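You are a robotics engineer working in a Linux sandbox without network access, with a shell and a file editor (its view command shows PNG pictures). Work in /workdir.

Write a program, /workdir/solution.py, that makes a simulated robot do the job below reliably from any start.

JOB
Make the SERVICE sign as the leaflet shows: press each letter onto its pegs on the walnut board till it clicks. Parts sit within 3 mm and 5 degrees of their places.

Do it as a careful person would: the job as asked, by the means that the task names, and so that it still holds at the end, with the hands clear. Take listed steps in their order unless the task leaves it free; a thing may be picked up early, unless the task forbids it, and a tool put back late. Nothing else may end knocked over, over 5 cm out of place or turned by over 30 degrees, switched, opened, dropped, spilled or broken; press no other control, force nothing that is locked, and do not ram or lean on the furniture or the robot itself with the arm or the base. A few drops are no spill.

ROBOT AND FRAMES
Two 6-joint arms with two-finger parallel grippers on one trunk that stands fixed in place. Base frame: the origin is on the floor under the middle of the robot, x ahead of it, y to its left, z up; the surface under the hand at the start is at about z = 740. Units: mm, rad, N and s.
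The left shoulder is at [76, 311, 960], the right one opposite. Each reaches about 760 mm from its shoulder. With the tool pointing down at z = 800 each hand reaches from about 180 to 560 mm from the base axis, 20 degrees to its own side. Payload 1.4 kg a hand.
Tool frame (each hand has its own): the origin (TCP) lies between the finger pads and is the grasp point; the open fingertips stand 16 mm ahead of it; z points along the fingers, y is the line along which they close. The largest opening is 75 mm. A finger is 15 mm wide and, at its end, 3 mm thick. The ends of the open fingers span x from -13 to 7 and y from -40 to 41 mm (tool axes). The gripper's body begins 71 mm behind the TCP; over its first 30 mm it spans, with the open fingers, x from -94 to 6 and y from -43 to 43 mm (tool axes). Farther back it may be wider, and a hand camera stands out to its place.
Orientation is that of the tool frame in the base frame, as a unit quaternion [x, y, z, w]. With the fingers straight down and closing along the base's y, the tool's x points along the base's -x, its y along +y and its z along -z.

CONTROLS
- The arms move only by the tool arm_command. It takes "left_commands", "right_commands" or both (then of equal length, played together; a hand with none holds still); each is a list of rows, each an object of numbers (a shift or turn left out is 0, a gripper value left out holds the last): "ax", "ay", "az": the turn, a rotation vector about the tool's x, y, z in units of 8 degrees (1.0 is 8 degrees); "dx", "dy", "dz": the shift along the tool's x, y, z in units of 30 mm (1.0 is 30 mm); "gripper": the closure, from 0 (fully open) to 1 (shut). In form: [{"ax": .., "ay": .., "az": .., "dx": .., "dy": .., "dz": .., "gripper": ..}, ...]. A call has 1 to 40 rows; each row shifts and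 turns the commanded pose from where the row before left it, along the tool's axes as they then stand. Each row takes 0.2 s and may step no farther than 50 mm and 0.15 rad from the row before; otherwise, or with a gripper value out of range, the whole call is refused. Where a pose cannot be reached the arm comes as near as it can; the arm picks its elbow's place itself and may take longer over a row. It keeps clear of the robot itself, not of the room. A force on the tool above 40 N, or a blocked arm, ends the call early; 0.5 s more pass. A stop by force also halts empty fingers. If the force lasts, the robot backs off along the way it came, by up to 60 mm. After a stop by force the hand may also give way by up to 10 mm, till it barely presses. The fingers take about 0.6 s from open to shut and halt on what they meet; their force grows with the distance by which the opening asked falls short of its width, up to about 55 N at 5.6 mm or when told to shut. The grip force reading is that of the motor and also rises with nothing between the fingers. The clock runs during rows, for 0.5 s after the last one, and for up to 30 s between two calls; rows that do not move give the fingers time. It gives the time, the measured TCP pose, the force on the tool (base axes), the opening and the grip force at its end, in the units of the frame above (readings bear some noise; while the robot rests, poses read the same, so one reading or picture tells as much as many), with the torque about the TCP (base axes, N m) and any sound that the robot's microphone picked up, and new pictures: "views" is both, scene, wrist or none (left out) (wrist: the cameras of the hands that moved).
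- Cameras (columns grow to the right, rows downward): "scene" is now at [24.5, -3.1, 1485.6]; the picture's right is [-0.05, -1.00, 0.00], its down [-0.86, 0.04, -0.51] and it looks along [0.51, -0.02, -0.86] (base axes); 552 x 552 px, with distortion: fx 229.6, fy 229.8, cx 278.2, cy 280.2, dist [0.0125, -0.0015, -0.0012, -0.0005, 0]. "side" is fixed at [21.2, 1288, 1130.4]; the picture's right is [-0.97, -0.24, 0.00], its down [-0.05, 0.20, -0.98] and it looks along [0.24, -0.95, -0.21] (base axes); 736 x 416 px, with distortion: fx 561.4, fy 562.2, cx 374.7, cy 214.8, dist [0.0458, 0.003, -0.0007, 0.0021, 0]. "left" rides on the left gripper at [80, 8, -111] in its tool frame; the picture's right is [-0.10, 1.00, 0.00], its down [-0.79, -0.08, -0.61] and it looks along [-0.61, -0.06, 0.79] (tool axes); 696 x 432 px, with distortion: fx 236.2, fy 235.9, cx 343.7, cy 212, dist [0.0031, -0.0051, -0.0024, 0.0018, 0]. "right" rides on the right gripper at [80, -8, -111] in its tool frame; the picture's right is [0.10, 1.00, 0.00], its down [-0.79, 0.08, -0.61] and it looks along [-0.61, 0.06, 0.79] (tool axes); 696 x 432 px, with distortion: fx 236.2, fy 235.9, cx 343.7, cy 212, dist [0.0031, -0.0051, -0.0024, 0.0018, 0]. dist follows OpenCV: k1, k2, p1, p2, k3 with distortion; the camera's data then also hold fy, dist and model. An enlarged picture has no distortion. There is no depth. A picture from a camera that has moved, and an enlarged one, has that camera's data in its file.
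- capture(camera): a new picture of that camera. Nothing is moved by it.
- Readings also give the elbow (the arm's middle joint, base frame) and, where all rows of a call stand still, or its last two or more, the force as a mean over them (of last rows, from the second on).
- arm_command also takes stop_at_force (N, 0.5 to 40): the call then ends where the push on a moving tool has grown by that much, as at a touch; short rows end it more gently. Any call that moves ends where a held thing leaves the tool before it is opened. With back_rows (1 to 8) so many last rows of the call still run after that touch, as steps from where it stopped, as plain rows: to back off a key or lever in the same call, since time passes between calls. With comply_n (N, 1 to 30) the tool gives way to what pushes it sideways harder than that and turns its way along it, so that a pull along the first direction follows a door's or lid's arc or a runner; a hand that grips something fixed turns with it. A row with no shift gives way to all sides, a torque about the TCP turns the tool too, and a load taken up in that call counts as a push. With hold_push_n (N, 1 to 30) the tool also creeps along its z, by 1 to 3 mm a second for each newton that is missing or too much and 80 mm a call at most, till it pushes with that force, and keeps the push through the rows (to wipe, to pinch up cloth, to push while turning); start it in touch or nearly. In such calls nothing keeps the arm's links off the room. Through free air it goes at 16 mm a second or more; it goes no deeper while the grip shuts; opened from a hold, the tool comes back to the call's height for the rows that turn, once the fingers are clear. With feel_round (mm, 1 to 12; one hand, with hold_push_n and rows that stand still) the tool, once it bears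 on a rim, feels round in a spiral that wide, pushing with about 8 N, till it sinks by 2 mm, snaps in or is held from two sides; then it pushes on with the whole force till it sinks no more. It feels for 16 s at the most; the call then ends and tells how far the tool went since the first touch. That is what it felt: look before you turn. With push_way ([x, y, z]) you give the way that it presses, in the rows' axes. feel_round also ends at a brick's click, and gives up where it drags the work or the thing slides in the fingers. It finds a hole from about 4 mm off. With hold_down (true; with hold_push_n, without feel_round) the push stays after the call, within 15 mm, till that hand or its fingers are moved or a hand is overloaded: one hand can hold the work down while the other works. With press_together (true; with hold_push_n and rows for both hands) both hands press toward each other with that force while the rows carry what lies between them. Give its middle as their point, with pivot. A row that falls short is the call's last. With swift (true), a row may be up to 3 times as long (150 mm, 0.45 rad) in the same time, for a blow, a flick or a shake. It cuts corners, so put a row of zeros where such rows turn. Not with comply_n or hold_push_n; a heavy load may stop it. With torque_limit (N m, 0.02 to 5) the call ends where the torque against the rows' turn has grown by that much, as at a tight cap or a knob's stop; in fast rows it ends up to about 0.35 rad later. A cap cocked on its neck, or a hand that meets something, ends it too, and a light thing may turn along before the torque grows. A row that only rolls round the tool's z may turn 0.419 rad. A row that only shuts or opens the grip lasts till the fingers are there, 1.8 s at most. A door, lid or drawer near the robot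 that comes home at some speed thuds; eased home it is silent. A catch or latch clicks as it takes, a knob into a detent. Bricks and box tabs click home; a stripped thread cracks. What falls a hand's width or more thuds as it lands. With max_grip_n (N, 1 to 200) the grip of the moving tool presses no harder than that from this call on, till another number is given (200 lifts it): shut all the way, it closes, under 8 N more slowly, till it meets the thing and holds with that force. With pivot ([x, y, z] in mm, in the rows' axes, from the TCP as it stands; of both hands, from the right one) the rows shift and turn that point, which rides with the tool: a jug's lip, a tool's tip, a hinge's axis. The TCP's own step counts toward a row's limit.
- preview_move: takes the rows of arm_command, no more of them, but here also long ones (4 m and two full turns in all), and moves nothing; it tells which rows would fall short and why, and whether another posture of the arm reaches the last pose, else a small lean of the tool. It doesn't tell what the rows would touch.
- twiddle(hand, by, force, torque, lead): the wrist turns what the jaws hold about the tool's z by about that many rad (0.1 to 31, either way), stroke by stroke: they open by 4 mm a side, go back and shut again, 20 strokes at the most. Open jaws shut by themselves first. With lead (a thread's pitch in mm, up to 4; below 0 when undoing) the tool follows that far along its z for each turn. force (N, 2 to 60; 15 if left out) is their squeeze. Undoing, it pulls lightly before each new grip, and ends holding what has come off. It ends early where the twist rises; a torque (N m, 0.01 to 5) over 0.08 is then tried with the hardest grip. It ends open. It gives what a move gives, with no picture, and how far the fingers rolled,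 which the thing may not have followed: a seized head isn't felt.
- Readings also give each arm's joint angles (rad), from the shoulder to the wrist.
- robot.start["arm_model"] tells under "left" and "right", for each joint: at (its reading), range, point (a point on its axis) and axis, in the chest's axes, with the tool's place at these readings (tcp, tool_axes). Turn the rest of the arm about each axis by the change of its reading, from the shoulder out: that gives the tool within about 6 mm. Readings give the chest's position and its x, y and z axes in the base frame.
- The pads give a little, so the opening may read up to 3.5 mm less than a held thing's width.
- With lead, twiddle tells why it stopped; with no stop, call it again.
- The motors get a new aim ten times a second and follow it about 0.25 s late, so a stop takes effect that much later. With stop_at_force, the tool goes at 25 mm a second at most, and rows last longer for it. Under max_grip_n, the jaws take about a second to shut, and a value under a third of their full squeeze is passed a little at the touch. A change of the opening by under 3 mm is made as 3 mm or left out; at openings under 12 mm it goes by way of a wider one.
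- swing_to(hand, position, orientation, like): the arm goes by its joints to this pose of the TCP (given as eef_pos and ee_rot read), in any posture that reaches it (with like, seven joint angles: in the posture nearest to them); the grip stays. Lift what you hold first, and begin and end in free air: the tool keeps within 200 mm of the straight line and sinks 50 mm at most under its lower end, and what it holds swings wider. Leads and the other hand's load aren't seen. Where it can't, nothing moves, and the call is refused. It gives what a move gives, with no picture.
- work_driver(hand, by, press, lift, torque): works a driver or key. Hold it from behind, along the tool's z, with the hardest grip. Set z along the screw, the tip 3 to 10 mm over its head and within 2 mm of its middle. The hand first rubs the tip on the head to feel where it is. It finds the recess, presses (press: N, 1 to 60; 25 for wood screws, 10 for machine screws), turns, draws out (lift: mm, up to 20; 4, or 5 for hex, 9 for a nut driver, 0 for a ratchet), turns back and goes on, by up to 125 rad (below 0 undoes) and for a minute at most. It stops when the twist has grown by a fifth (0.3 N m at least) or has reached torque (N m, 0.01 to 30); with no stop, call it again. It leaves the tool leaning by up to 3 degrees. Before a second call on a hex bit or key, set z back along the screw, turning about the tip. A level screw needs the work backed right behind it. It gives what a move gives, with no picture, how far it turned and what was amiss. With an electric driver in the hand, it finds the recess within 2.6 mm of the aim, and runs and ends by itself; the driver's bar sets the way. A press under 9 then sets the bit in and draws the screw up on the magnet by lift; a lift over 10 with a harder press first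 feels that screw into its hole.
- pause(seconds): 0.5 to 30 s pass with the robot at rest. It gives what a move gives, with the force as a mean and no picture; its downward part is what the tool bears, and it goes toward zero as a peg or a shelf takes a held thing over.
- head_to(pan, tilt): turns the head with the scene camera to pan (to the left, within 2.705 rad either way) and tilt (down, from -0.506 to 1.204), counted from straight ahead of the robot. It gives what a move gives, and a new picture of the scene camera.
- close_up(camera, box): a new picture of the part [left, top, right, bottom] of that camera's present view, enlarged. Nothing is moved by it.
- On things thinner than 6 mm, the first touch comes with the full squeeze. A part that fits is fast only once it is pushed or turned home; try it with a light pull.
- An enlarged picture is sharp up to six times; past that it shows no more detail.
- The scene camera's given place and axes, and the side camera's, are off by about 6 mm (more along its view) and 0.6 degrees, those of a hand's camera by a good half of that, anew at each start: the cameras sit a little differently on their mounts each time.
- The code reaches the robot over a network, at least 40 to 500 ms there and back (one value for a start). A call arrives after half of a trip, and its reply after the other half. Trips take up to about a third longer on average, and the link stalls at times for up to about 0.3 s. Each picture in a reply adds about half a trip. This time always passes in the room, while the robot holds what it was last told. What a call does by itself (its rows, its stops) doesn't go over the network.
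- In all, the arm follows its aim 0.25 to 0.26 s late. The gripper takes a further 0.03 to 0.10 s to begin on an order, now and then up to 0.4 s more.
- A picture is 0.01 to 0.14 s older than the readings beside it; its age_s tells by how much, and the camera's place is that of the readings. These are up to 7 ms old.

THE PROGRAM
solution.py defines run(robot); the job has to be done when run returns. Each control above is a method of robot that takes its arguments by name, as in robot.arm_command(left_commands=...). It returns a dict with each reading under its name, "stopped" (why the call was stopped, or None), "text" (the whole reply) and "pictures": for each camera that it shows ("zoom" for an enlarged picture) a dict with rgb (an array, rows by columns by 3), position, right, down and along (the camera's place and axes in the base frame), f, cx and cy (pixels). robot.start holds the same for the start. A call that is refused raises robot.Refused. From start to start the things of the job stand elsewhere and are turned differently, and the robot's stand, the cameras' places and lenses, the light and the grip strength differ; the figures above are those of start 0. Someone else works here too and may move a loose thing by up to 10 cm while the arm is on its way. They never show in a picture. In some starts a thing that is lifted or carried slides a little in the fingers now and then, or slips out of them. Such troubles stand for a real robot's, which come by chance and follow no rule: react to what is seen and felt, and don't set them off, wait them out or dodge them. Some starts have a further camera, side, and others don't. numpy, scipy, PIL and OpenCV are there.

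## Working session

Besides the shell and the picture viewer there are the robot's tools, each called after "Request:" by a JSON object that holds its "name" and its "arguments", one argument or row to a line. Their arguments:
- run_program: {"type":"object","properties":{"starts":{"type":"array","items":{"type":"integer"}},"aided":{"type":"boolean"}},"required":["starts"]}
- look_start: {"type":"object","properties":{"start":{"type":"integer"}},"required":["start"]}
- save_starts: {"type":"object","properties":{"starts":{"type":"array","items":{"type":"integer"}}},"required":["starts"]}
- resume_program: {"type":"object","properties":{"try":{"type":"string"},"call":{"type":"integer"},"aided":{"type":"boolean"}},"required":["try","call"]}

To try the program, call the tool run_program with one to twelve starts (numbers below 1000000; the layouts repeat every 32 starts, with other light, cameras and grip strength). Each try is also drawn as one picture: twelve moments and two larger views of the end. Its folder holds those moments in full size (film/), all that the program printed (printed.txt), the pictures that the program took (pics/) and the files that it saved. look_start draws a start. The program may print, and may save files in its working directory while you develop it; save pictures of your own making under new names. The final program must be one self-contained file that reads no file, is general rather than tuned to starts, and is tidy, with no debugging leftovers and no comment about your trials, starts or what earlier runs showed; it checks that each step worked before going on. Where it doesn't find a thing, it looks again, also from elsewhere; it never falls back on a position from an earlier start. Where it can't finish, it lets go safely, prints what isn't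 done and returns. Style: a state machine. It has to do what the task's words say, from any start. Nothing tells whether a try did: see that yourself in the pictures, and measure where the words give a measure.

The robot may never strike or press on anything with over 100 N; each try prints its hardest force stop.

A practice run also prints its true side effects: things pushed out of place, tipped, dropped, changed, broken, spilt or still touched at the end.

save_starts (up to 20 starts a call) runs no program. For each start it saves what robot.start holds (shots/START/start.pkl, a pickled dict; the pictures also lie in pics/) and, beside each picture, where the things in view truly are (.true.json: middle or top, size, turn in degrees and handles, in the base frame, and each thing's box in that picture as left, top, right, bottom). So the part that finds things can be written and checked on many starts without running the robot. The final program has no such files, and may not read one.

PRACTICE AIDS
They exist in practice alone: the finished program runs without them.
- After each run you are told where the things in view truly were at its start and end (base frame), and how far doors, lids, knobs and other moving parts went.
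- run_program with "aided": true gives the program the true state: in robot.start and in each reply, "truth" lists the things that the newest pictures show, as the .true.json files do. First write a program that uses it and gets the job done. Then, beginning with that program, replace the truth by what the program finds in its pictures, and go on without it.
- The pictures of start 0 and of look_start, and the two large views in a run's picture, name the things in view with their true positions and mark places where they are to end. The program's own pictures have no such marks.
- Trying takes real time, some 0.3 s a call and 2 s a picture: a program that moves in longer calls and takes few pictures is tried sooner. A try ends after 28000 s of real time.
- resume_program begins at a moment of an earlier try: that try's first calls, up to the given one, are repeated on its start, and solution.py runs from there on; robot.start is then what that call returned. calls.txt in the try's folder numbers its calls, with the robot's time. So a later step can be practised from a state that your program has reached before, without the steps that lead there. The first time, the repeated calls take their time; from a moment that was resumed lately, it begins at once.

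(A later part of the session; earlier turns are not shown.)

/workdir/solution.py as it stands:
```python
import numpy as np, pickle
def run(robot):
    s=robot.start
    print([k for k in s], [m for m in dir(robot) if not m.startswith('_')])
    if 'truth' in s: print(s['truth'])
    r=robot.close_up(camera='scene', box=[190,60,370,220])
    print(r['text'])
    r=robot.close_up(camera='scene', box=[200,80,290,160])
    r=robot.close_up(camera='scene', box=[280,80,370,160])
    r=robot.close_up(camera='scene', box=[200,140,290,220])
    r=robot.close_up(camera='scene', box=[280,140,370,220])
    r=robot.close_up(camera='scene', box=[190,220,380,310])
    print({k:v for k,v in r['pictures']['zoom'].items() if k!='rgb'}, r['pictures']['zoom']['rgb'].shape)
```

```bash
cd /workdir; ls -R runs/004_start2; cat runs/004_start2/calls.txt; python3 -c "
import cv2,numpy as np,glob
f=sorted(glob.glob('runs/004_start2/pics/*zoom*.png'));print(f)
ims=[cv2.imread(x) for x in f]
cv2.imwrite('view/a.png',np.vstack([np.hstack(ims[1:3]),np.hstack(ims[3:5])]))
cv2.imwrite('view/b.png',np.hstack([ims[0],ims[5]]))
"
```

```text
runs/004_start2:
calls.txt
film
film.png
pics
printed.txt
solution.py

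runs/004_start2/film:
00_0s.png
01_0s.png
02_0s.png
03_0s.png
04_0s.png
05_0s.png
06_1s.png
07_1s.png
08_1s.png
09_1s.png
10_1s.png
11_1s.png

runs/004_start2/pics:
000_left.json
000_left.png
000_right.json
000_right.png
000_scene.json
000_scene.png
000_side.json
000_side.png
001_zoom.json
001_zoom.png
002_zoom.json
002_zoom.png
003_zoom.json
003_zoom.png
004_zoom.json
004_zoom.png
005_zoom.json
005_zoom.png
006_zoom.json
006_zoom.png
1 0.1 s close_up
2 0.3 s close_up
3 0.5 s close_up
4 0.7 s close_up
5 0.9 s close_up
6 1.1 s close_up
['runs/004_start2/pics/001_zoom.png', 'runs/004_start2/pics/002_zoom.png', 'runs/004_start2/pics/003_zoom.png', 'runs/004_start2/pics/004_zoom.png', 'runs/004_start2/pics/005_zoom.png', 'runs/004_start2/pics/006_zoom.png']
```

View /workdir/view/a.png

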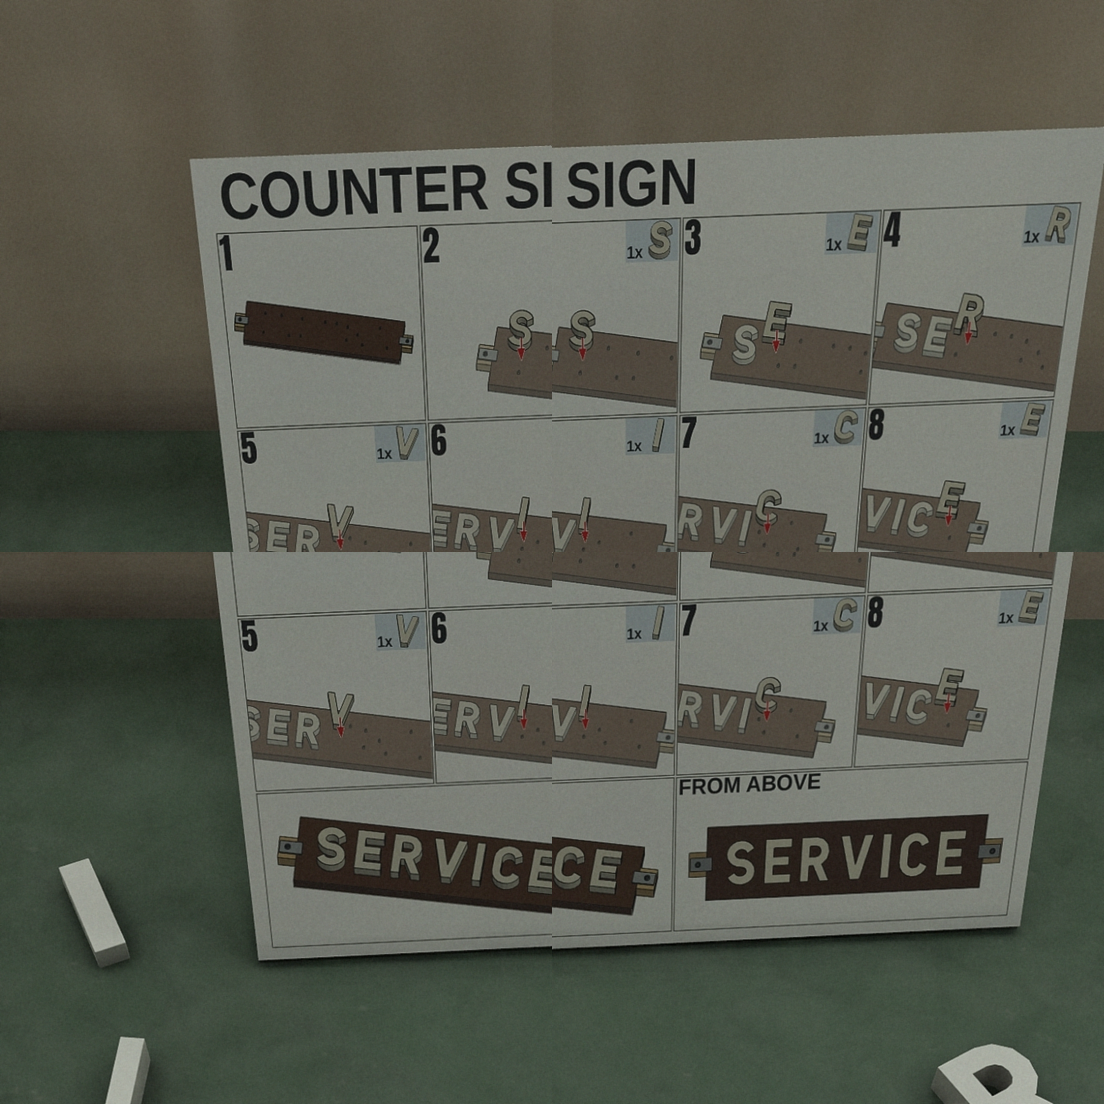

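View /workdir/view/b.png

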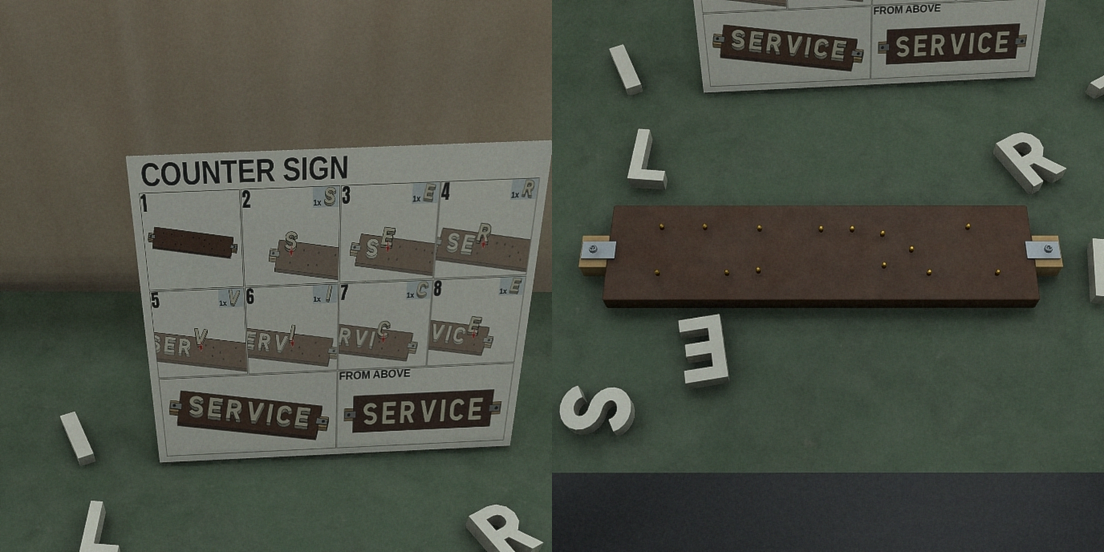

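View /workdir/runs/004_start2/film.png

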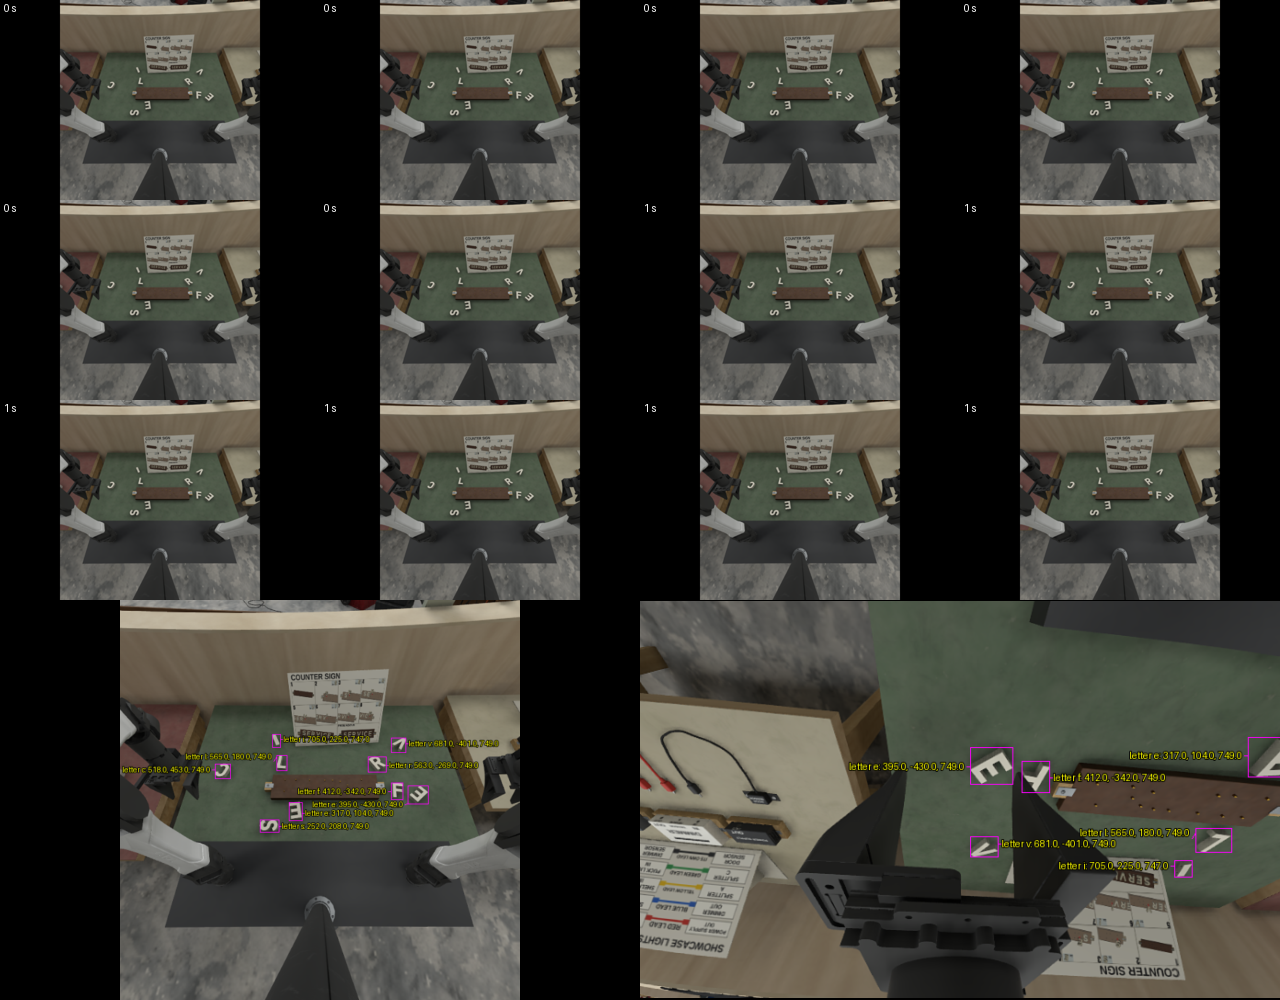

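```bash
cd /workdir; mkdir -p dev; cat > dev/base.py <<'EOF'
import numpy as np, pickle, cv2, time
from scipy.spatial.transform import Rotation as Rot
np.set_printoptions(precision=2, suppress=True, linewidth=200)
def T_(R=None,p=(0,0,0)):
    T=np.eye(4)
    if R is not None: T[:3,:3]=R
    T[:3,3]=p
    return T
def rv(v): return Rot.from_rotvec(v).as_matrix()
def lg(R): return Rot.from_matrix(R).as_rotvec()
DOWN=np.diag([-1.,1,-1])
def read(r,s): return T_(Rot.from_quat(r[s+'_ee_rot']).as_matrix(), r[s+'_eef_pos'])
def rows_to(A,B,step=30,turn=0.12,g=None):
    w=lg(A[:3,:3].T@B[:3,:3]); d=B[:3,3]-A[:3,3]
    n=max(1,int(np.ceil(max(np.linalg.norm(d)/step,np.linalg.norm(w)/turn))))
    out=[];R=A[:3,:3]
    for i in range(n):
        dd=R.T@d/n/30; ww=np.degrees(w)/n/8
        row=dict(dx=dd[0],dy=dd[1],dz=dd[2],ax=ww[0],ay=ww[1],az=ww[2])
        if g is not None: row['gripper']=g
        out.append({k:float(v) for k,v in row.items()}); R=R@rv(w/n)
    return out
LOG=[]
class H:
    def __init__(s,robot,side):
        s.robot=robot;s.side=side;s.cmd=read(robot.start,side);s.r=robot.start
    def send(s,rows,**k):
        r=s.robot.arm_command(**{s.side+'_commands':rows},**k); s.r=r
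        LOG.append((s.side,rows,k,s.cmd.copy(),{a:b for a,b in r.items() if a!='pictures'}))
        return r
    def go(s,T,step=30,turn=0.12,g=None,**k):
        rows=rows_to(s.cmd,T,step,turn,g); s.cmd=T.copy()
        return s.send(rows,**k)
    def show(s,tag=''):
        r=s.r; M=read(r,s.side)
        print(tag,'t',r['t'],'cmd',s.cmd[:3,3],'err',M[:3,3]-s.cmd[:3,3],'rot',np.degrees(lg(M[:3,:3]@s.cmd[:3,:3].T)),'F',np.array(r[s.side+'_contact_force']),'q',r[s.side+'_joint angles'],r['stopped'])
EOF
cat dev/base.py > solution.py; cat >> solution.py <<'EOF'
def run(robot):
    h=H(robot,'right')
    h.go(T_(DOWN,(420,-150,900))); h.show('go'); print(h.r['text'])
    for i in range(3):
        h.send([{}]); h.show('zero')
    h.go(T_(DOWN,(420,-150,830)),views='wrist'); h.show('go')
    robot.close_up(camera='right',box=[174,108,522,324])
    robot.close_up(camera='right',box=[290,150,406,222])
    for ax in range(3):
        for sg in (1,-1):
            for i in range(8):
                T=h.cmd.copy(); T[ax,3]+=sg*1.0
                h.go(T); h.show(f'ax{ax} {sg}')
    for sg in (1,-1):
        for i in range(6):
            T=h.cmd.copy(); T[:3,:3]=rv([0,0,np.radians(sg*0.5)])@T[:3,:3]
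            h.go(T); h.show(f'yaw {sg}')
    pickle.dump(LOG,open('log.pkl','wb'))
EOF
```

```text
(no output)
```

Request:
{"name": "run_program", "arguments": {
  "starts": [2]
}}

```text
start 2: the program ran to its end; ended at 58 s after 67 calls; force stops 0; side effects: none; picture: runs/005_start2/film.png
truly, at the start (base frame, mm): letter s middle [252.0, 208.0, 749.0], turned 173.0 degrees; letter e middle [317.0, 104.0, 749.0], turned 100.0 degrees; letter r middle [563.0, -269.0, 749.0], turned -59.0 degrees; letter v middle [681.0, -401.0, 749.0], turned 46.0 degrees; letter i middle [705.0, 225.0, 747.0], turned 105.0 degrees; letter c middle [518.0, 453.0, 749.0], turned 71.0 degrees; letter e middle [395.0, -430.0, 749.0], turned 40.0 degrees; letter f middle [412.0, -342.0, 749.0], turned -96.0 degrees; letter l middle [565.0, 180.0, 749.0], turned -95.0 degrees
truly, at the end (base frame, mm): letter s middle [252.0, 208.0, 749.0], turned 173.0 degrees; letter e middle [317.0, 104.0, 749.0], turned 100.0 degrees; letter r middle [563.0, -269.0, 749.0], turned -59.0 degrees; letter v middle [681.0, -401.0, 749.0], turned 46.0 degrees; letter i middle [705.0, 225.0, 747.0], turned 105.0 degrees; letter c middle [518.0, 453.0, 749.0], turned 71.0 degrees; letter e middle [395.0, -430.0, 749.0], turned 40.0 degrees; letter f middle [412.0, -342.0, 749.0], turned -96.0 degrees; leaflet middle [779.0, -79.0, 873.0], turned -86.0 degrees; letter l middle [565.0, 180.0, 749.0], turned -95.0 degrees
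438, 0.99, 1.566, 0.358] None
ax2 -1 t 45.5 cmd [ 420. -150.  833.] err [-1.   0.6  0.6] rot [ 0.34  0.34 -0.11] F [-0.1 -1.   0.5] q [0.354, 0.717, 0.0, 1.438, 0.99, 1.566, 0.358] None
ax2 -1 t 46.4 cmd [ 420. -150.  832.] err [-0.1  0.9  1.6] rot [ 0.34  0.11 -0.11] F [-0.1 -0.7 -0.3] q [0.354, 0.717, 0.0, 1.438, 0.986, 1.566, 0.358] None
ax2 -1 t 47.2 cmd [ 420. -150.  831.] err [-0.2  1.3  1.7] rot [ 0.46  0.   -0.11] F [0.9 1.4 0.3] q [0.356, 0.717, 0.0, 1.44, 0.983, 1.566, 0.358] None
ax2 -1 t 48.0 cmd [ 420. -150.  830.] err [0.5 0.7 2.5] rot [ 0.46 -0.11 -0.11] F [-1.8 -0.5  0.1] q [0.354, 0.719, 0.0, 1.442, 0.979, 1.566, 0.356] None
yaw 1 t 48.9 cmd [ 420. -150.  830.] err [0.5 0.4 2.6] rot [ 0.23 -0.23 -0.27] F [ 0.6 -0.9  1.2] q [0.356, 0.717, 0.0, 1.442, 0.979, 1.569, 0.351] None
yaw 1 t 49.7 cmd [ 420. -150.  830.] err [1.3 0.4 2.1] rot [ 0.35 -0.34 -0.43] F [-0.3 -0.5  0.1] q [0.356, 0.717, 0.0, 1.442, 0.976, 1.567, 0.346] None
yaw 1 t 50.6 cmd [ 420. -150.  830.] err [0.9 0.  1.8] rot [ 0.   -0.34 -0.24] F [ 0.5 -0.7  0.6] q [0.358, 0.717, 0.0, 1.443, 0.974, 1.573, 0.335] None
yaw 1 t 51.4 cmd [ 420. -150.  830.] err [0.1 0.4 1.7] rot [ 0.   -0.11 -0.17] F [ 0.9  0.  -0.3] q [0.36, 0.719, 0.0, 1.44, 0.981, 1.571, 0.328] None
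yaw 1 t 52.2 cmd [ 420. -150.  830.] err [ 0.2 -0.6  1.6] rot [ 0.   -0.11 -0.32] F [-0.4 -0.6 -1. ] q [0.358, 0.721, 0.0, 1.44, 0.979, 1.571, 0.319] None
yaw 1 t 53.1 cmd [ 420. -150.  830.] err [ 0.2 -0.5  1.9] rot [ 0.12 -0.11 -0.25] F [ 0.4 -0.1 -0.3] q [0.36, 0.719, 0.0, 1.44, 0.979, 1.571, 0.312] None
yaw -1 t 53.9 cmd [ 420. -150.  830.] err [ 0.2 -0.5  1.8] rot [ 0.   -0.11  0.14] F [ 0.  -0.4  0.1] q [0.36, 0.721, 0.0, 1.44, 0.979, 1.571, 0.314] None
yaw -1 t 54.8 cmd [ 420. -150.  830.] err [ 0.6 -1.   1.9] rot [ 0.   -0.11  0.29] F [ 0.  -0.5  0.3] q [0.356, 0.721, 0.0, 1.44, 0.979, 1.571, 0.316] None
yaw -1 t 55.6 cmd [ 420. -150.  830.] err [ 1.1 -0.5  1.6] rot [ 0.12 -0.23  0.45] F [-0.1  0.   0.1] q [0.358, 0.721, 0.0, 1.44, 0.977, 1.571, 0.323] None
yaw -1 t 56.5 cmd [ 420. -150.  830.] err [ 1.3 -1.1  1.1] rot [ 0.12 -0.23  0.03] F [ 2.8  0.8 -0.3] q [0.354, 0.723, 0.0, 1.44, 0.977, 1.571, 0.335] None
yaw -1 t 57.4 cmd [ 420. -150.  830.] err [0.6 0.1 0.5] rot [ 0.12 -0.23  0.42] F [2.1 0.3 0.1] q [0.358, 0.721, 0.0, 1.443, 0.974, 1.571, 0.342] None
yaw -1 t 58.2 cmd [ 420. -150.  830.] err [ 0.7 -0.3  0.1] rot [ 0.11 -0.11  0.46] F [ 0.5 -0.7  0.6] q [0.354, 0.723, 0.0, 1.443, 0.974, 1.571, 0.347] None
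```

```bash
cd /workdir; cut -c1-170 runs/005_start2/printed.txt | head -75; ls runs/005_start2/pics
```

```text
go t 3.4 cmd [ 420. -150.  900.] err [-0.4 -0.2  2.6] rot [0.34 0.   0.  ] F [-2.8 -1.6 -1.6] q [0.353, 0.648, 0.0, 1.272, 1.22, 1.564, 0.353] None
t: 3.4
left_eef_pos: [280.1, 438.1, 958.8]
left_ee_rot: [0.001, 1.0, 0.003, -0.003]
left_contact_force: [0.5, 0.5, 0.2]
left_torque: [0.01, 0.0, 0.01]
left_opening: 75.0
left_grasp_force: 0.1
left_joint angles: [-0.478, 0.105, 0.0, 1.799, 1.241, 1.578, -0.478]
left_elbow: [102.0, 321.8, 1222.8]
right_eef_pos: [419.6, -150.2, 902.6]
right_ee_rot: [0.0, 1.0, 0.003, 0.0]
right_contact_force: [-2.8, -1.6, -1.6]
right_torque: [-0.03, -0.03, 0.02]
right_opening: 75.0
right_grasp_force: 0.1
right_joint angles: [0.353, 0.648, 0.0, 1.272, 1.22, 1.564, 0.353]
right_elbow: [228.0, -238.0, 1170.1]
right joints allow a turn about the tool's z of: [1.745, -2.443]
chest position: [-0.1, -0.0, 959.9]
chest axes: [[1.0, 0.0, 0.0], [0.0, 1.0, 0.0], [0.0, 0.0, 1.0]]
head pan, tilt: [-0.009, 1.136]
zero t 4.3 cmd [ 420. -150.  900.] err [-0.2 -0.1  2.7] rot [0.34 0.   0.  ] F [-1.  -1.5  0.1] q [0.353, 0.648, 0.0, 1.272, 1.218, 1.564, 0.353] None
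zero t 5.1 cmd [ 420. -150.  900.] err [-0.1  0.   2.7] rot [0.34 0.   0.  ] F [-1.3 -0.1 -0.6] q [0.353, 0.648, 0.0, 1.272, 1.218, 1.564, 0.353] None
zero t 6.0 cmd [ 420. -150.  900.] err [-0.1  0.   2.7] rot [0.34 0.   0.  ] F [-2.  -0.1  0.5] q [0.353, 0.648, 0.0, 1.272, 1.218, 1.564, 0.353] None
go t 7.2 cmd [ 420. -150.  830.] err [1.  0.4 4.6] rot [ 0.46 -0.23 -0.11] F [ 0.5 -0.3  0.8] q [0.354, 0.714, 0.0, 1.44, 0.983, 1.564, 0.354] None
ax0 1 t 8.5 cmd [ 421. -150.  830.] err [0.  0.6 2.7] rot [ 0.34 -0.11 -0.11] F [ 0.1 -0.4 -0.2] q [0.353, 0.719, 0.0, 1.44, 0.981, 1.564, 0.354] None
ax0 1 t 9.4 cmd [ 422. -150.  830.] err [-1.   0.6  2.8] rot [ 0.34 -0.11 -0.11] F [-0.8  0.5  0.7] q [0.353, 0.719, 0.0, 1.44, 0.981, 1.564, 0.354] None
ax0 1 t 10.2 cmd [ 423. -150.  830.] err [-2.2  0.2  1.7] rot [ 0.46  0.11 -0.11] F [-1.6 -0.6 -0.1] q [0.353, 0.723, 0.0, 1.438, 0.981, 1.564, 0.354] None
ax0 1 t 11.0 cmd [ 424. -150.  830.] err [-1.6  0.8  0.9] rot [ 0.46  0.   -0.11] F [-0.7 -0.4 -0.5] q [0.353, 0.73, 0.0, 1.429, 0.981, 1.564, 0.354] None
ax0 1 t 11.9 cmd [ 425. -150.  830.] err [-0.9  0.6  1.7] rot [ 0.34 -0.11 -0.11] F [-0.6 -0.8 -0.8] q [0.351, 0.731, 0.0, 1.421, 0.986, 1.564, 0.353] None
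ax0 1 t 12.7 cmd [ 426. -150.  830.] err [-0.4  0.3  1.7] rot [ 0.34 -0.11 -0.11] F [-1.3  0.3 -1. ] q [0.349, 0.737, 0.0, 1.414, 0.988, 1.564, 0.351] None
ax0 1 t 13.6 cmd [ 427. -150.  830.] err [0.  1.  1.8] rot [ 0.34 -0.11 -0.11] F [-1.  -0.1  1. ] q [0.349, 0.742, 0.0, 1.403, 0.993, 1.564, 0.351] None
ax0 1 t 14.4 cmd [ 428. -150.  830.] err [-0.3  1.2  1.1] rot [ 0.34 -0.11 -0.11] F [-2.8 -0.1  0.7] q [0.349, 0.745, 0.0, 1.4, 0.993, 1.564, 0.351] None
ax0 -1 t 15.2 cmd [ 427. -150.  830.] err [0.7 1.4 1.4] rot [ 0.34 -0.11 -0.11] F [-0.2  0.   0. ] q [0.349, 0.744, 0.0, 1.4, 0.993, 1.564, 0.351] None
ax0 -1 t 16.1 cmd [ 426. -150.  830.] err [1.2 1.3 1.1] rot [ 0.34 -0.11 -0.11] F [ 0.9 -0.6  0.5] q [0.349, 0.744, 0.0, 1.401, 0.993, 1.564, 0.351] None
ax0 -1 t 16.9 cmd [ 425. -150.  830.] err [ 0.5  0.6 -0.8] rot [ 0.34  0.23 -0.11] F [-0.7  0.5 -0.1] q [0.351, 0.744, 0.0, 1.408, 0.99, 1.564, 0.351] None
ax0 -1 t 17.8 cmd [ 424. -150.  830.] err [ 0.1  0.6 -1.6] rot [0.34 0.34 0.  ] F [ 1.4 -0.7 -0.5] q [0.351, 0.744, 0.0, 1.415, 0.986, 1.564, 0.351] None
ax0 -1 t 18.6 cmd [ 423. -150.  830.] err [ 0.8  0.4 -1.3] rot [0.34 0.34 0.  ] F [ 1.   0.9 -0.1] q [0.351, 0.742, 0.0, 1.417, 0.986, 1.564, 0.351] None
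ax0 -1 t 19.4 cmd [ 422. -150.  830.] err [-0.5 -0.2 -1.5] rot [0.23 0.34 0.  ] F [ 1.3  0.7 -0.1] q [0.351, 0.733, 0.0, 1.431, 0.981, 1.564, 0.351] None
ax0 -1 t 20.3 cmd [ 421. -150.  830.] err [-0.3  0.1 -1.4] rot [0.23 0.34 0.  ] F [ 0.7  0.1 -0.1] q [0.353, 0.733, 0.0, 1.433, 0.981, 1.564, 0.351] None
ax0 -1 t 21.1 cmd [ 420. -150.  830.] err [ 0.2  0.1 -1.1] rot [0.23 0.34 0.11] F [ 0.7  0.3 -0.1] q [0.353, 0.73, 0.0, 1.436, 0.981, 1.564, 0.351] None
ax1 1 t 22.0 cmd [ 420. -149.  830.] err [ 0.2 -0.5 -0.9] rot [0.23 0.34 0.  ] F [0.3 1.  0.2] q [0.354, 0.73, 0.0, 1.436, 0.981, 1.564, 0.354] None
ax1 1 t 22.8 cmd [ 420. -148.  830.] err [ 0.3 -1.6 -1. ] rot [0.23 0.34 0.  ] F [0.5 0.4 0.7] q [0.354, 0.73, 0.0, 1.436, 0.981, 1.564, 0.354] None
ax1 1 t 23.7 cmd [ 420. -147.  830.] err [-0.2 -1.8 -1.1] rot [0.23 0.34 0.  ] F [-0.9  0.1 -0.1] q [0.356, 0.73, 0.0, 1.436, 0.981, 1.564, 0.356] None
ax1 1 t 24.5 cmd [ 420. -146.  830.] err [-0.7 -1.8 -0.9] rot [0.23 0.34 0.  ] F [-0.6 -0.1  0.7] q [0.358, 0.73, 0.0, 1.436, 0.981, 1.564, 0.358] None
ax1 1 t 25.3 cmd [ 420. -145.  830.] err [-0.9 -1.9 -0.9] rot [0.23 0.34 0.  ] F [-0.6  0.7  0.8] q [0.361, 0.73, 0.0, 1.436, 0.981, 1.564, 0.361] None
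ax1 1 t 26.2 cmd [ 420. -144.  830.] err [-0.9 -1.9 -0.8] rot [0.23 0.34 0.  ] F [ 0.5 -0.4 -0.9] q [0.363, 0.73, 0.0, 1.436, 0.981, 1.564, 0.363] None
ax1 1 t 27.0 cmd [ 420. -143.  830.] err [-1.1 -2.1 -0.6] rot [0.34 0.34 0.  ] F [ 0.2  0.8 -1.2] q [0.365, 0.73, 0.0, 1.435, 0.981, 1.564, 0.365] None
ax1 1 t 27.9 cmd [ 420. -142.  830.] err [ 0.  -2.   0.1] rot [0.23 0.11 0.  ] F [-0.1  0.5 -0.1] q [0.367, 0.73, 0.0, 1.429, 0.981, 1.564, 0.367] None
ax1 -1 t 28.7 cmd [ 420. -143.  830.] err [ 0.4 -1.7  0. ] rot [ 0.23  0.11 -0.11] F [-1.4 -0.2  0.8] q [0.365, 0.731, 0.0, 1.429, 0.981, 1.564, 0.367] None
ax1 -1 t 29.5 cmd [ 420. -144.  830.] err [ 0.2 -0.4  0.1] rot [0.46 0.11 0.  ] F [0.5 0.4 0.7] q [0.367, 0.73, 0.0, 1.431, 0.981, 1.564, 0.367] None
ax1 -1 t 30.4 cmd [ 420. -145.  830.] err [0.3 0.2 0.1] rot [ 0.46  0.11 -0.11] F [-0.3  0.2 -0.2] q [0.365, 0.73, 0.0, 1.431, 0.981, 1.564, 0.367] None
ax1 -1 t 31.2 cmd [ 420. -146.  830.] err [ 0.6  0.1 -0.1] rot [ 0.34  0.11 -0.23] F [0.4 1.1 0.5] q [0.361, 0.731, 0.0, 1.431, 0.981, 1.564, 0.365] None
ax1 -1 t 32.1 cmd [ 420. -147.  830.] err [ 0.2  1.3 -0.2] rot [ 0.34  0.23 -0.23] F [0.7 0.5 0.4] q [0.361, 0.73, 0.0, 1.433, 0.979, 1.564, 0.365] None
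ax1 -1 t 32.9 cmd [ 420. -148.  830.] err [-0.3  1.8 -0.9] rot [ 0.34  0.23 -0.11] F [ 1.1  1.2 -0.1] q [0.361, 0.73, 0.0, 1.436, 0.979, 1.564, 0.363] None
ax1 -1 t 33.8 cmd [ 420. -149.  830.] err [-0.4  1.3 -1.3] rot [ 0.34  0.34 -0.23] F [ 2.   1.6 -0.6] q [0.358, 0.73, 0.0, 1.44, 0.976, 1.564, 0.361] None
ax1 -1 t 34.6 cmd [ 420. -150.  830.] err [-0.3  1.  -1.6] rot [ 0.34  0.34 -0.23] F [0.1 1.3 0.2] q [0.356, 0.728, 0.0, 1.442, 0.976, 1.564, 0.358] None
ax2 1 t 35.4 cmd [ 420. -150.  831.] err [-0.6  1.1 -2.6] rot [ 0.23  0.34 -0.11] F [ 0.2  0.4 -0.2] q [0.356, 0.73, 0.0, 1.44, 0.977, 1.564, 0.358] None
ax2 1 t 36.3 cmd [ 420. -150.  832.] err [-0.6  1.  -2.6] rot [ 0.23  0.34 -0.11] F [-0.2  0.1  0.5] q [0.356, 0.726, 0.0, 1.44, 0.979, 1.564, 0.358] None
ax2 1 t 37.1 cmd [ 420. -150.  833.] err [-0.7  0.6 -2.7] rot [ 0.23  0.34 -0.11] F [ 0.3  1.2 -0.3] q [0.354, 0.726, 0.0, 1.438, 0.984, 1.564, 0.358] None
ax2 1 t 38.0 cmd [ 420. -150.  834.] err [-0.9  0.7 -3.4] rot [ 0.23  0.46 -0.11] F [-0.6 -0.3 -0.1] q [0.354, 0.726, 0.0, 1.436, 0.986, 1.566, 0.358] None
ax2 1 t 38.8 cmd [ 420. -150.  835.] err [-0.7  0.4 -2.9] rot [ 0.23  0.34 -0.11] F [-1.8  1.  -0.2] q [0.354, 0.723, 0.0, 1.436, 0.988, 1.566, 0.356] None
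ax2 1 t 39.6 cmd [ 420. -150.  836.] err [-1.1  0.5 -3.4] rot [ 0.23  0.34 -0.11] F [-0.2  0.3  0. ] q [0.356, 0.721, 0.0, 1.436, 0.99, 1.566, 0.358] None
ax2 1 t 40.5 cmd [ 420. -150.  837.] err [-1.2  0.6 -3.5] rot [ 0.23  0.34 -0.11] F [ 0.   0.2 -0.4] q [0.356, 0.719, 0.0, 1.436, 0.991, 1.566, 0.358] None
ax2 1 t 41.3 cmd [ 420. -150.  838.] err [-1.9  0.1 -3.4] rot [ 0.23  0.46 -0.11] F [ 1.6  0.5 -0.4] q [0.354, 0.717, 0.0, 1.435, 0.997, 1.566, 0.356] None
ax2 -1 t 42.2 cmd [ 420. -150.  837.] err [-1.9  0.3 -2.5] rot [ 0.23  0.46 -0.11] F [ 0.3 -1.2 -0.5] q [0.354, 0.717, 0.0, 1.435, 0.997, 1.566, 0.356] None
ax2 -1 t 43.0 cmd [ 420. -150.  836.] err [-1.9  0.2 -1.5] rot [ 0.23  0.46 -0.11] F [-0.1  0.2  0.7] q [0.354, 0.717, 0.0, 1.435, 0.997, 1.566, 0.356] None
ax2 -1 t 43.8 cmd [ 420. -150.  835.] err [-1.6  0.3 -0.6] rot [ 0.23  0.34 -0.11] F [0.4 0.7 0.5] q [0.354, 0.717, 0.0, 1.435, 0.995, 1.566, 0.356] None
ax2 -1 t 44.7 cmd [ 420. -150.  834.] err [-1.2  0.4 -0.3] rot [ 0.23  0.34 -0.11] F [ 0.   0.4 -0.4] q [0.354, 0.717, 0.0, 1.438, 0.99, 1.566, 0.358] None
ax2 -1 t 45.5 cmd [ 420. -150.  833.] err [-1.   0.6  0.6] rot [ 0.34  0.34 -0.11] F [-0.1 -1.   0.5] q [0.354, 0.717, 0.0, 1.438, 0.99, 1.566, 0.358] None
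ax2 -1 t 46.4 cmd [ 420. -150.  832.] err [-0.1  0.9  1.6] rot [ 0.34  0.11 -0.11] F [-0.1 -0.7 -0.3] q [0.354, 0.717, 0.0, 1.438, 0.986, 1.566, 0.358] None
ax2 -1 t 47.2 cmd [ 420. -150.  831.] err [-0.2  1.3  1.7] rot [ 0.46  0.   -0.11] F [0.9 1.4 0.3] q [0.356, 0.717, 0.0, 1.44, 0.983, 1.566, 0.358] None
ax2 -1 t 48.0 cmd [ 420. -150.  830.] err [0.5 0.7 2.5] rot [ 0.46 -0.11 -0.11] F [-1.8 -0.5  0.1] q [0.354, 0.719, 0.0, 1.442, 0.979, 1.566, 0.356] None
yaw 1 t 48.9 cmd [ 420. -150.  830.] err [0.5 0.4 2.6] rot [ 0.23 -0.23 -0.27] F [ 0.6 -0.9  1.2] q [0.356, 0.717, 0.0, 1.442, 0.979, 1.569, 0.351] None
000_left.json
000_left.png
000_right.json
000_right.png
000_scene.json
000_scene.png
000_side.json
000_side.png
006_right.json
006_right.png
007_zoom.json
007_zoom.png
008_zoom.json
008_zoom.png
```

```bash
cd /workdir; cat > dev/mont.py <<'EOF'
import sys,cv2,numpy as np,glob
def mont(files,out,cols=2,scale=1.0,gain=1.0,label=True):
    ims=[]
    for f in files:
        im=cv2.imread(f)
        if scale!=1: im=cv2.resize(im,None,fx=scale,fy=scale,interpolation=cv2.INTER_AREA if scale<1 else cv2.INTER_CUBIC)
        im=np.clip(im*gain,0,255).astype(np.uint8)
        if label: cv2.putText(im,f.split('/')[-1][:-4],(4,14),0,0.45,(0,255,255),1)
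        ims.append(im)
    h=max(i.shape[0] for i in ims);w=max(i.shape[1] for i in ims)
    rows=(len(ims)+cols-1)//cols
    M=np.zeros((rows*h,cols*w,3),np.uint8)
    for k,im in enumerate(ims):
        M[k//cols*h:k//cols*h+im.shape[0],k%cols*w:k%cols*w+im.shape[1]]=im
    cv2.imwrite(out,M)
if __name__=='__main__':
    out,cols,scale=sys.argv[1],int(sys.argv[2]),float(sys.argv[3])
    mont(sys.argv[4:],out,cols,scale)
EOF
python3 dev/mont.py view/a.png 2 1 runs/005_start2/pics/00[1-9]*.png
```

```text
(no output)
```

View /workdir/view/a.png

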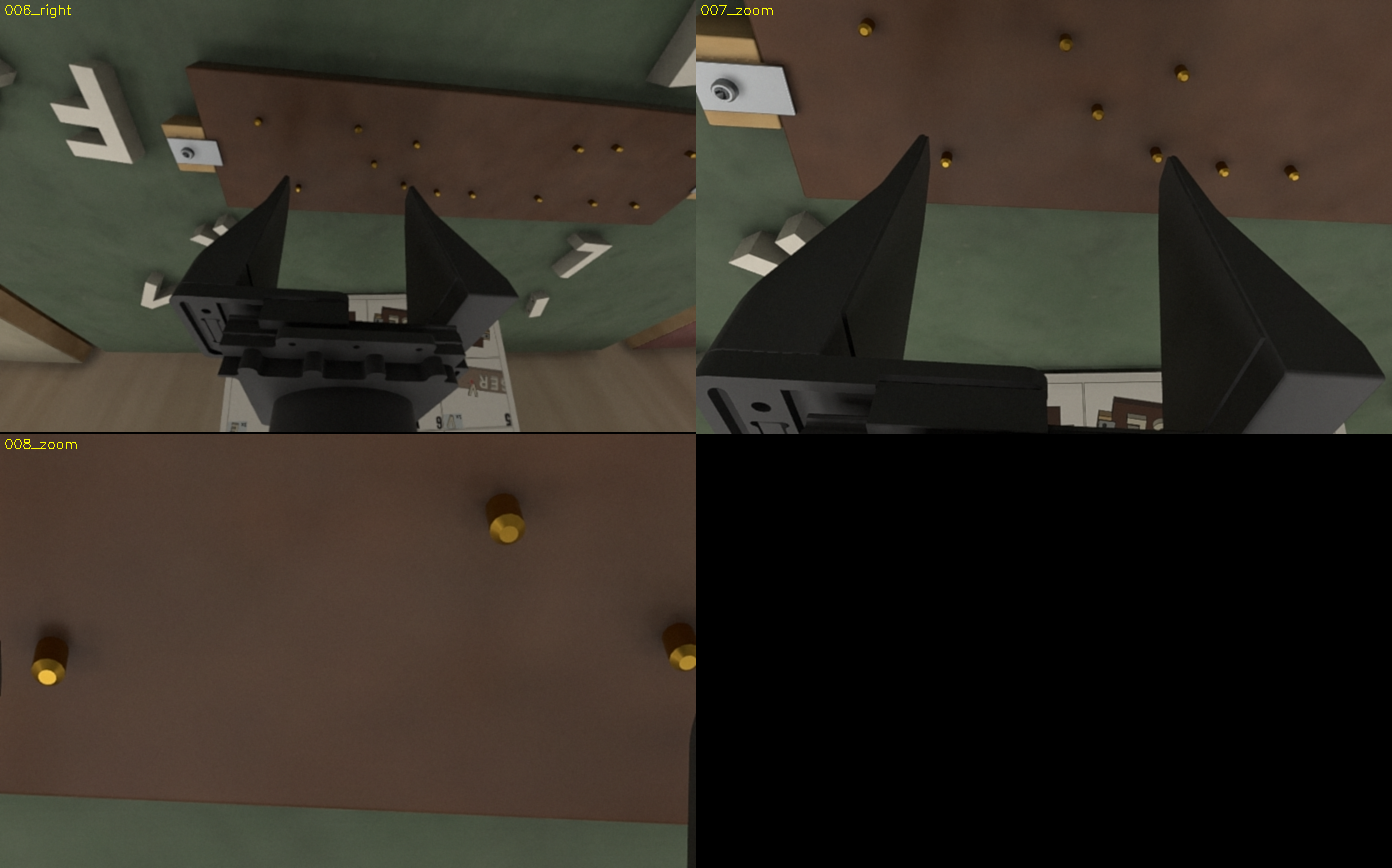

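```bash
cd /workdir; cat > dev/kin.py <<'EOF'
class Kin:
    USE=[0,1,3,4,5,6]
    def __init__(s,start,side):
        m=start['arm_model'][side]; u=s.USE
        C=np.array(start['chest axes']).T; c=np.array(start['chest position'])
        s.at=np.array(m['at'])[u]; s.rng=np.array(m['range'])[u]
        s.pt=np.array(m['point'])[u]@C.T+c; s.ax=np.array(m['axis'])[u]@C.T
        s.ax/=np.linalg.norm(s.ax,axis=1)[:,None]
        s.T0=T_(Rot.from_matrix(C@np.array(m['tool_axes']).T).as_matrix(),C@np.array(m['tcp'])+c)
    def fk(s,q,jac=False):
        T=np.eye(4); A=[];P=[]
        for a,p,d in zip(s.ax,s.pt,q-s.at):
            A.append(T[:3,:3]@a); P.append(T[:3,:3]@p+T[:3,3])
            R=cv2.Rodrigues(a*d)[0]; T=T@T_(R,p-R@p)
        T=T@s.T0
        if not jac: return T
        A=np.array(A);P=np.array(P)
        return T,np.vstack([np.cross(A,T[:3,3]-P).T,A.T]),P
    def ik(s,T,q0=None):
        if q0 is None:
            d=T[:3,3]-s.pt[0]; b=np.arctan2(d[1],d[0])
            q=np.array([b*s.ax[0,2],0.6,1.4,1.0,1.57,0.])
            M=s.fk(q); x=M[:3,:3].T@T[:3,0]
            q[5]=np.clip(np.arctan2(x[1],x[0])*np.sign(s.ax[5]@s.T0[:3,2]),-2,2)
        else: q=q0.copy()
        for i in range(40):
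            M,J,_=s.fk(q,True)
            e=np.r_[T[:3,3]-M[:3,3],200*lg(T[:3,:3]@M[:3,:3].T)]
            if np.linalg.norm(e)<0.05: break
            J[3:]*=200
            d=np.linalg.solve(J.T@J+25*np.eye(6),J.T@e); d*=min(1,0.5/np.abs(d).max())
            q=np.clip(q+d,s.rng[:,0],s.rng[:,1])
        return q,np.linalg.norm(e)
EOF
cat > /tmp/t.py <<'EOF'
exec(open('dev/base.py').read()); exec(open('dev/kin.py').read())
s=pickle.load(open('shots/2/start.pkl','rb'))
L=pickle.load(open('runs/005_start2/log.pkl','rb'))
k=Kin(s,'right')
for l in L[::6]:
    r=l[4]; M=k.fk(np.array(r['right_joint angles'])[k.USE]); A=read(r,'right')
    print(M[:3,3]-A[:3,3],np.degrees(lg(M[:3,:3]@A[:3,:3].T)))
print(k.fk(np.array([0,0,np.pi/2,np.pi/2,np.pi/2,0]),True)[0::2])
for z in (760,790,830):
  for pitch in (0,10,20,30,40,50,60):
    out=[]
    for roll in (0,90):
        ok=[]
        for x in range(100,850,10):
            R=rv([0,-np.radians(pitch),0])@rv([0,0,np.radians(roll)])@DOWN
            q,e=k.ik(T_(R,(x,-300,z)))
            if e<0.5: ok.append(x-60)
        out.append((min(ok),max(ok)) if ok else None)
    print(z,pitch,out)
EOF
python3 /tmp/t.py
```

```text
[-0.17  0.12  0.05] [0.06 0.05 0.  ]
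[-0.73 -0.33 -0.56] [0.06 0.16 0.06]
[-0.48 -0.19 -0.2 ] [0.1  0.05 0.  ]
[0.13 0.01 0.31] [ 0.07 -0.03  0.  ]
[ 0.1   0.01 -0.15] [0.03 0.08 0.  ]
[-0.66  0.82 -0.17] [-0.1   0.05  0.  ]
[-0.47  0.31 -0.08] [-0.06  0.03  0.12]
[-0.01  0.33  0.03] [-0.08  0.04  0.  ]
[ 0.25 -0.34  0.01] [-0.04 -0.06 -0.11]
[-0.56  0.41  0.24] [-0.01  0.06  0.  ]
[-0.14 -0.33 -0.59] [0.02 0.02 0.  ]
(array([[  -1.  ,   -0.  ,    0.  ,  280.91],
       [  -0.  ,    1.  ,    0.  , -299.96],
       [  -0.  ,    0.  ,   -1.  , 1043.58],
       [   0.  ,    0.  ,    0.  ,    1.  ]]), array([[  59.9 , -300.  ,  919.  ],
       [  79.92, -300.01,  959.9 ],
       [  79.96, -299.99, 1223.92],
       [ 324.94, -299.95, 1283.86],
       [ 364.4 , -300.04, 1209.88],
       [ 324.92, -300.  , 1174.55]]))
760 0 [(60, 490), (90, 530)]
760 10 [(100, 530), (130, 570)]
760 20 [(140, 570), (180, 610)]
760 30 [(190, 610), (220, 650)]
760 40 [(230, 650), (40, 680)]
760 50 [(260, 690), (40, 710)]
760 60 [(320, 720), (40, 730)]
790 0 [(40, 480), (60, 530)]
790 10 [(60, 520), (100, 570)]
790 20 [(110, 570), (160, 610)]
790 30 [(170, 610), (210, 650)]
790 40 [(220, 650), (40, 680)]
790 50 [(260, 690), (40, 710)]
790 60 [(290, 720), (40, 740)]
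830 0 [(40, 480), (40, 520)]
830 10 [(40, 520), (40, 560)]
830 20 [(40, 560), (40, 600)]
830 30 [(80, 600), (40, 640)]
830 40 [(120, 650), (40, 680)]
830 50 [(240, 680), (40, 710)]
830 60 [(290, 720), (40, 740)]
```

```bash
cd /workdir; cat > dev/h2.py <<'EOF'
def proj(pic,P):
    P=np.atleast_2d(P)-pic['position']; z=P@pic['along']
    return np.c_[pic['f']*(P@pic['right'])/z+pic['cx'], pic.get('fy',pic['f'])*(P@pic['down'])/z+pic['cy']]
class H2(H):
    def __init__(s,robot,side):
        super().__init__(robot,side); s.kin=Kin(robot.start,side); s.q=s.kin.at.copy()
    def jgo(s,T,g=None,**k):
        s.q,_=s.kin.ik(s.cmd,s.q)
        q,e=s.kin.ik(T); assert e<1,e
        n=int(np.ceil(np.abs(q-s.q).max()/0.06))+1
        rows=[];A=s.cmd
        for i in range(1,n+1):
            B=s.kin.fk(s.q+(q-s.q)*i/n) if i<n else T
            B[2,3]=max(B[2,3],min(T[2,3],s.cmd[2,3]))
            rows+=rows_to(A,B,45,0.14,g);A=B
        s.cmd=T.copy(); s.q=q
        while len(rows)>40:
            s.send(rows[:40]);rows=rows[40:]
        return s.send(rows,**k)
def zoom(robot,cam,pic,P,margin):
    u=proj(pic,P); h,w=pic['rgb'].shape[:2]
    b=[max(0,u[:,0].min()-margin),max(0,u[:,1].min()-margin),min(w,u[:,0].max()+margin),min(h,u[:,1].max()+margin)]
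    return robot.close_up(camera=cam,box=[int(x) for x in b])['pictures']['zoom']
def pose(p,yaw,pitch,off):
    R=rv([0,0,np.radians(yaw)])@rv([0,-np.radians(pitch),0])@DOWN
    return T_(R,np.array(p)-R@np.array(off))
EOF
cat dev/base.py dev/kin.py dev/h2.py > solution.py; cat >> solution.py <<'EOF'
def run(robot):
    hs={s:H2(robot,s) for s in ('left','right')}
    park={'left':T_(rv([0,0,0.6])@DOWN,(270,470,950)),'right':T_(rv([0,0,-0.6])@DOWN,(270,-470,950))}
    for s in hs: hs[s].jgo(park[s])
    D=[]
    truth=robot.start['truth']
    sc=robot.capture(camera='scene')['pictures']['scene']
    box=np.array([[a,b,0] for a in (-42,42) for b in (-42,42)])
    for t in truth:
        D.append(('scene',t,zoom(robot,'scene',sc,t['centre']+box,30),None))
    for y in (-250,-110,30):
        D.append(('scene','board',zoom(robot,'scene',sc,np.array([440,y,758])+box*2,5),None))
    D.append(('scene','board',zoom(robot,'scene',sc,np.array([440,-110,758])+box*6,5),None))
    for side in hs:
        h=hs[side]
        for t in truth:
            c=np.array(t['centre'])
            if (c[1]>0)!=(side=='left') or 'leaflet' in t['name']: continue
            b=np.degrees(np.arctan2(c[1]-h.kin.pt[0][1],c[0]-60))
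            n=0
            for yaw,pitch,off in [(0,-10,(35,0,65)),(80,0,(45,0,60)),(-80,0,(45,0,60)),(0,25,(20,0,70)),(45,10,(40,0,65)),(-45,10,(40,0,65)),(0,15,(50,0,70))]:
                T=pose(c+[0,0,10],b+yaw,pitch,off)
                if h.kin.ik(T)[1]>0.5 or n>=4 or T[2,3]<795: continue
                n+=1
                r=h.jgo(T,views='wrist')
                D.append((side,t,zoom(robot,side,r['pictures'][side],c+box,22),{a:b for a,b in r.items() if a!='pictures'}))
        for y in ((-250,-160,-70) if side=='right' else (-50,40)):
            for yaw,pitch,off in [(0,0,(45,0,70)),(50 if side=='right' else -50,5,(30,0,90)),(0,20,(20,0,70))]:
                T=pose([440,y,758],yaw,pitch,off)
                if h.kin.ik(T)[1]>0.5: continue
                r=h.jgo(T,views='wrist'); rr={a:b for a,b in r.items() if a!='pictures'}
                D.append((side,'board',r['pictures'][side],rr))
                D.append((side,'board',zoom(robot,side,r['pictures'][side],np.array([440,y,758])+box*1.3,10),rr))
        h.jgo(park[side])
    pickle.dump(D,open('data.pkl','wb'))
EOF
```

```text
(no output)
```

Request:
{"name": "run_program", "arguments": {
  "starts": [0],
  "aided": true
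}}

```text
start 0: the program crashed; ended at 53 s after 39 calls; force stops 0; side effects: none; picture: runs/006_start0/film.png
truly, at the start (base frame, mm): letter s middle [567.0, 363.0, 749.0], turned -164.0 degrees; letter e middle [455.0, 261.0, 749.0], turned 5.0 degrees; letter r middle [570.0, -74.0, 749.0], turned 17.0 degrees; letter v middle [283.0, -292.0, 749.0], turned -13.0 degrees; letter i middle [214.0, 344.0, 747.0], turned -93.0 degrees; letter c middle [346.0, 279.0, 749.0], turned 119.0 degrees; letter e middle [541.0, -487.0, 749.0], turned 8.0 degrees; letter f middle [412.0, -392.0, 749.0], turned -96.0 degrees; letter l middle [565.0, 130.0, 749.0], turned -95.0 degrees
truly, at the end (base frame, mm): letter s middle [567.0, 363.0, 749.0], turned -164.0 degrees; letter e middle [455.0, 261.0, 749.0], turned 5.0 degrees; letter r middle [570.0, -74.0, 749.0], turned 17.0 degrees; letter v middle [283.0, -292.0, 749.0], turned -13.0 degrees; letter i middle [214.0, 344.0, 747.0], turned -93.0 degrees; letter c middle [346.0, 279.0, 749.0], turned 119.0 degrees; letter e middle [541.0, -487.0, 749.0], turned 8.0 degrees; letter f middle [412.0, -392.0, 749.0], turned -96.0 degrees; letter l middle [565.0, 130.0, 749.0], turned -95.0 degrees
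Traceback (most recent call last):
  File "solution.py", line 121, in run
    D.append((side,t,zoom(robot,side,r['pictures'][side],c+box,22),{a:b for a,b in r.items() if a!='pictures'}))
                     ~~~~^^^^^^^^^^^^^^^^^^^^^^^^^^^^^^^^^^^^^^^^^
  File "solution.py", line 92, in zoom
    return robot.close_up(camera=cam,box=[int(x) for x in b])['pictures']['zoom']
           ~~~~~~~~~~~~~~^^^^^^^^^^^^^^^^^^^^^^^^^^^^^^^^^^^^
Refused: -36 is not a number from 0 to 432
```

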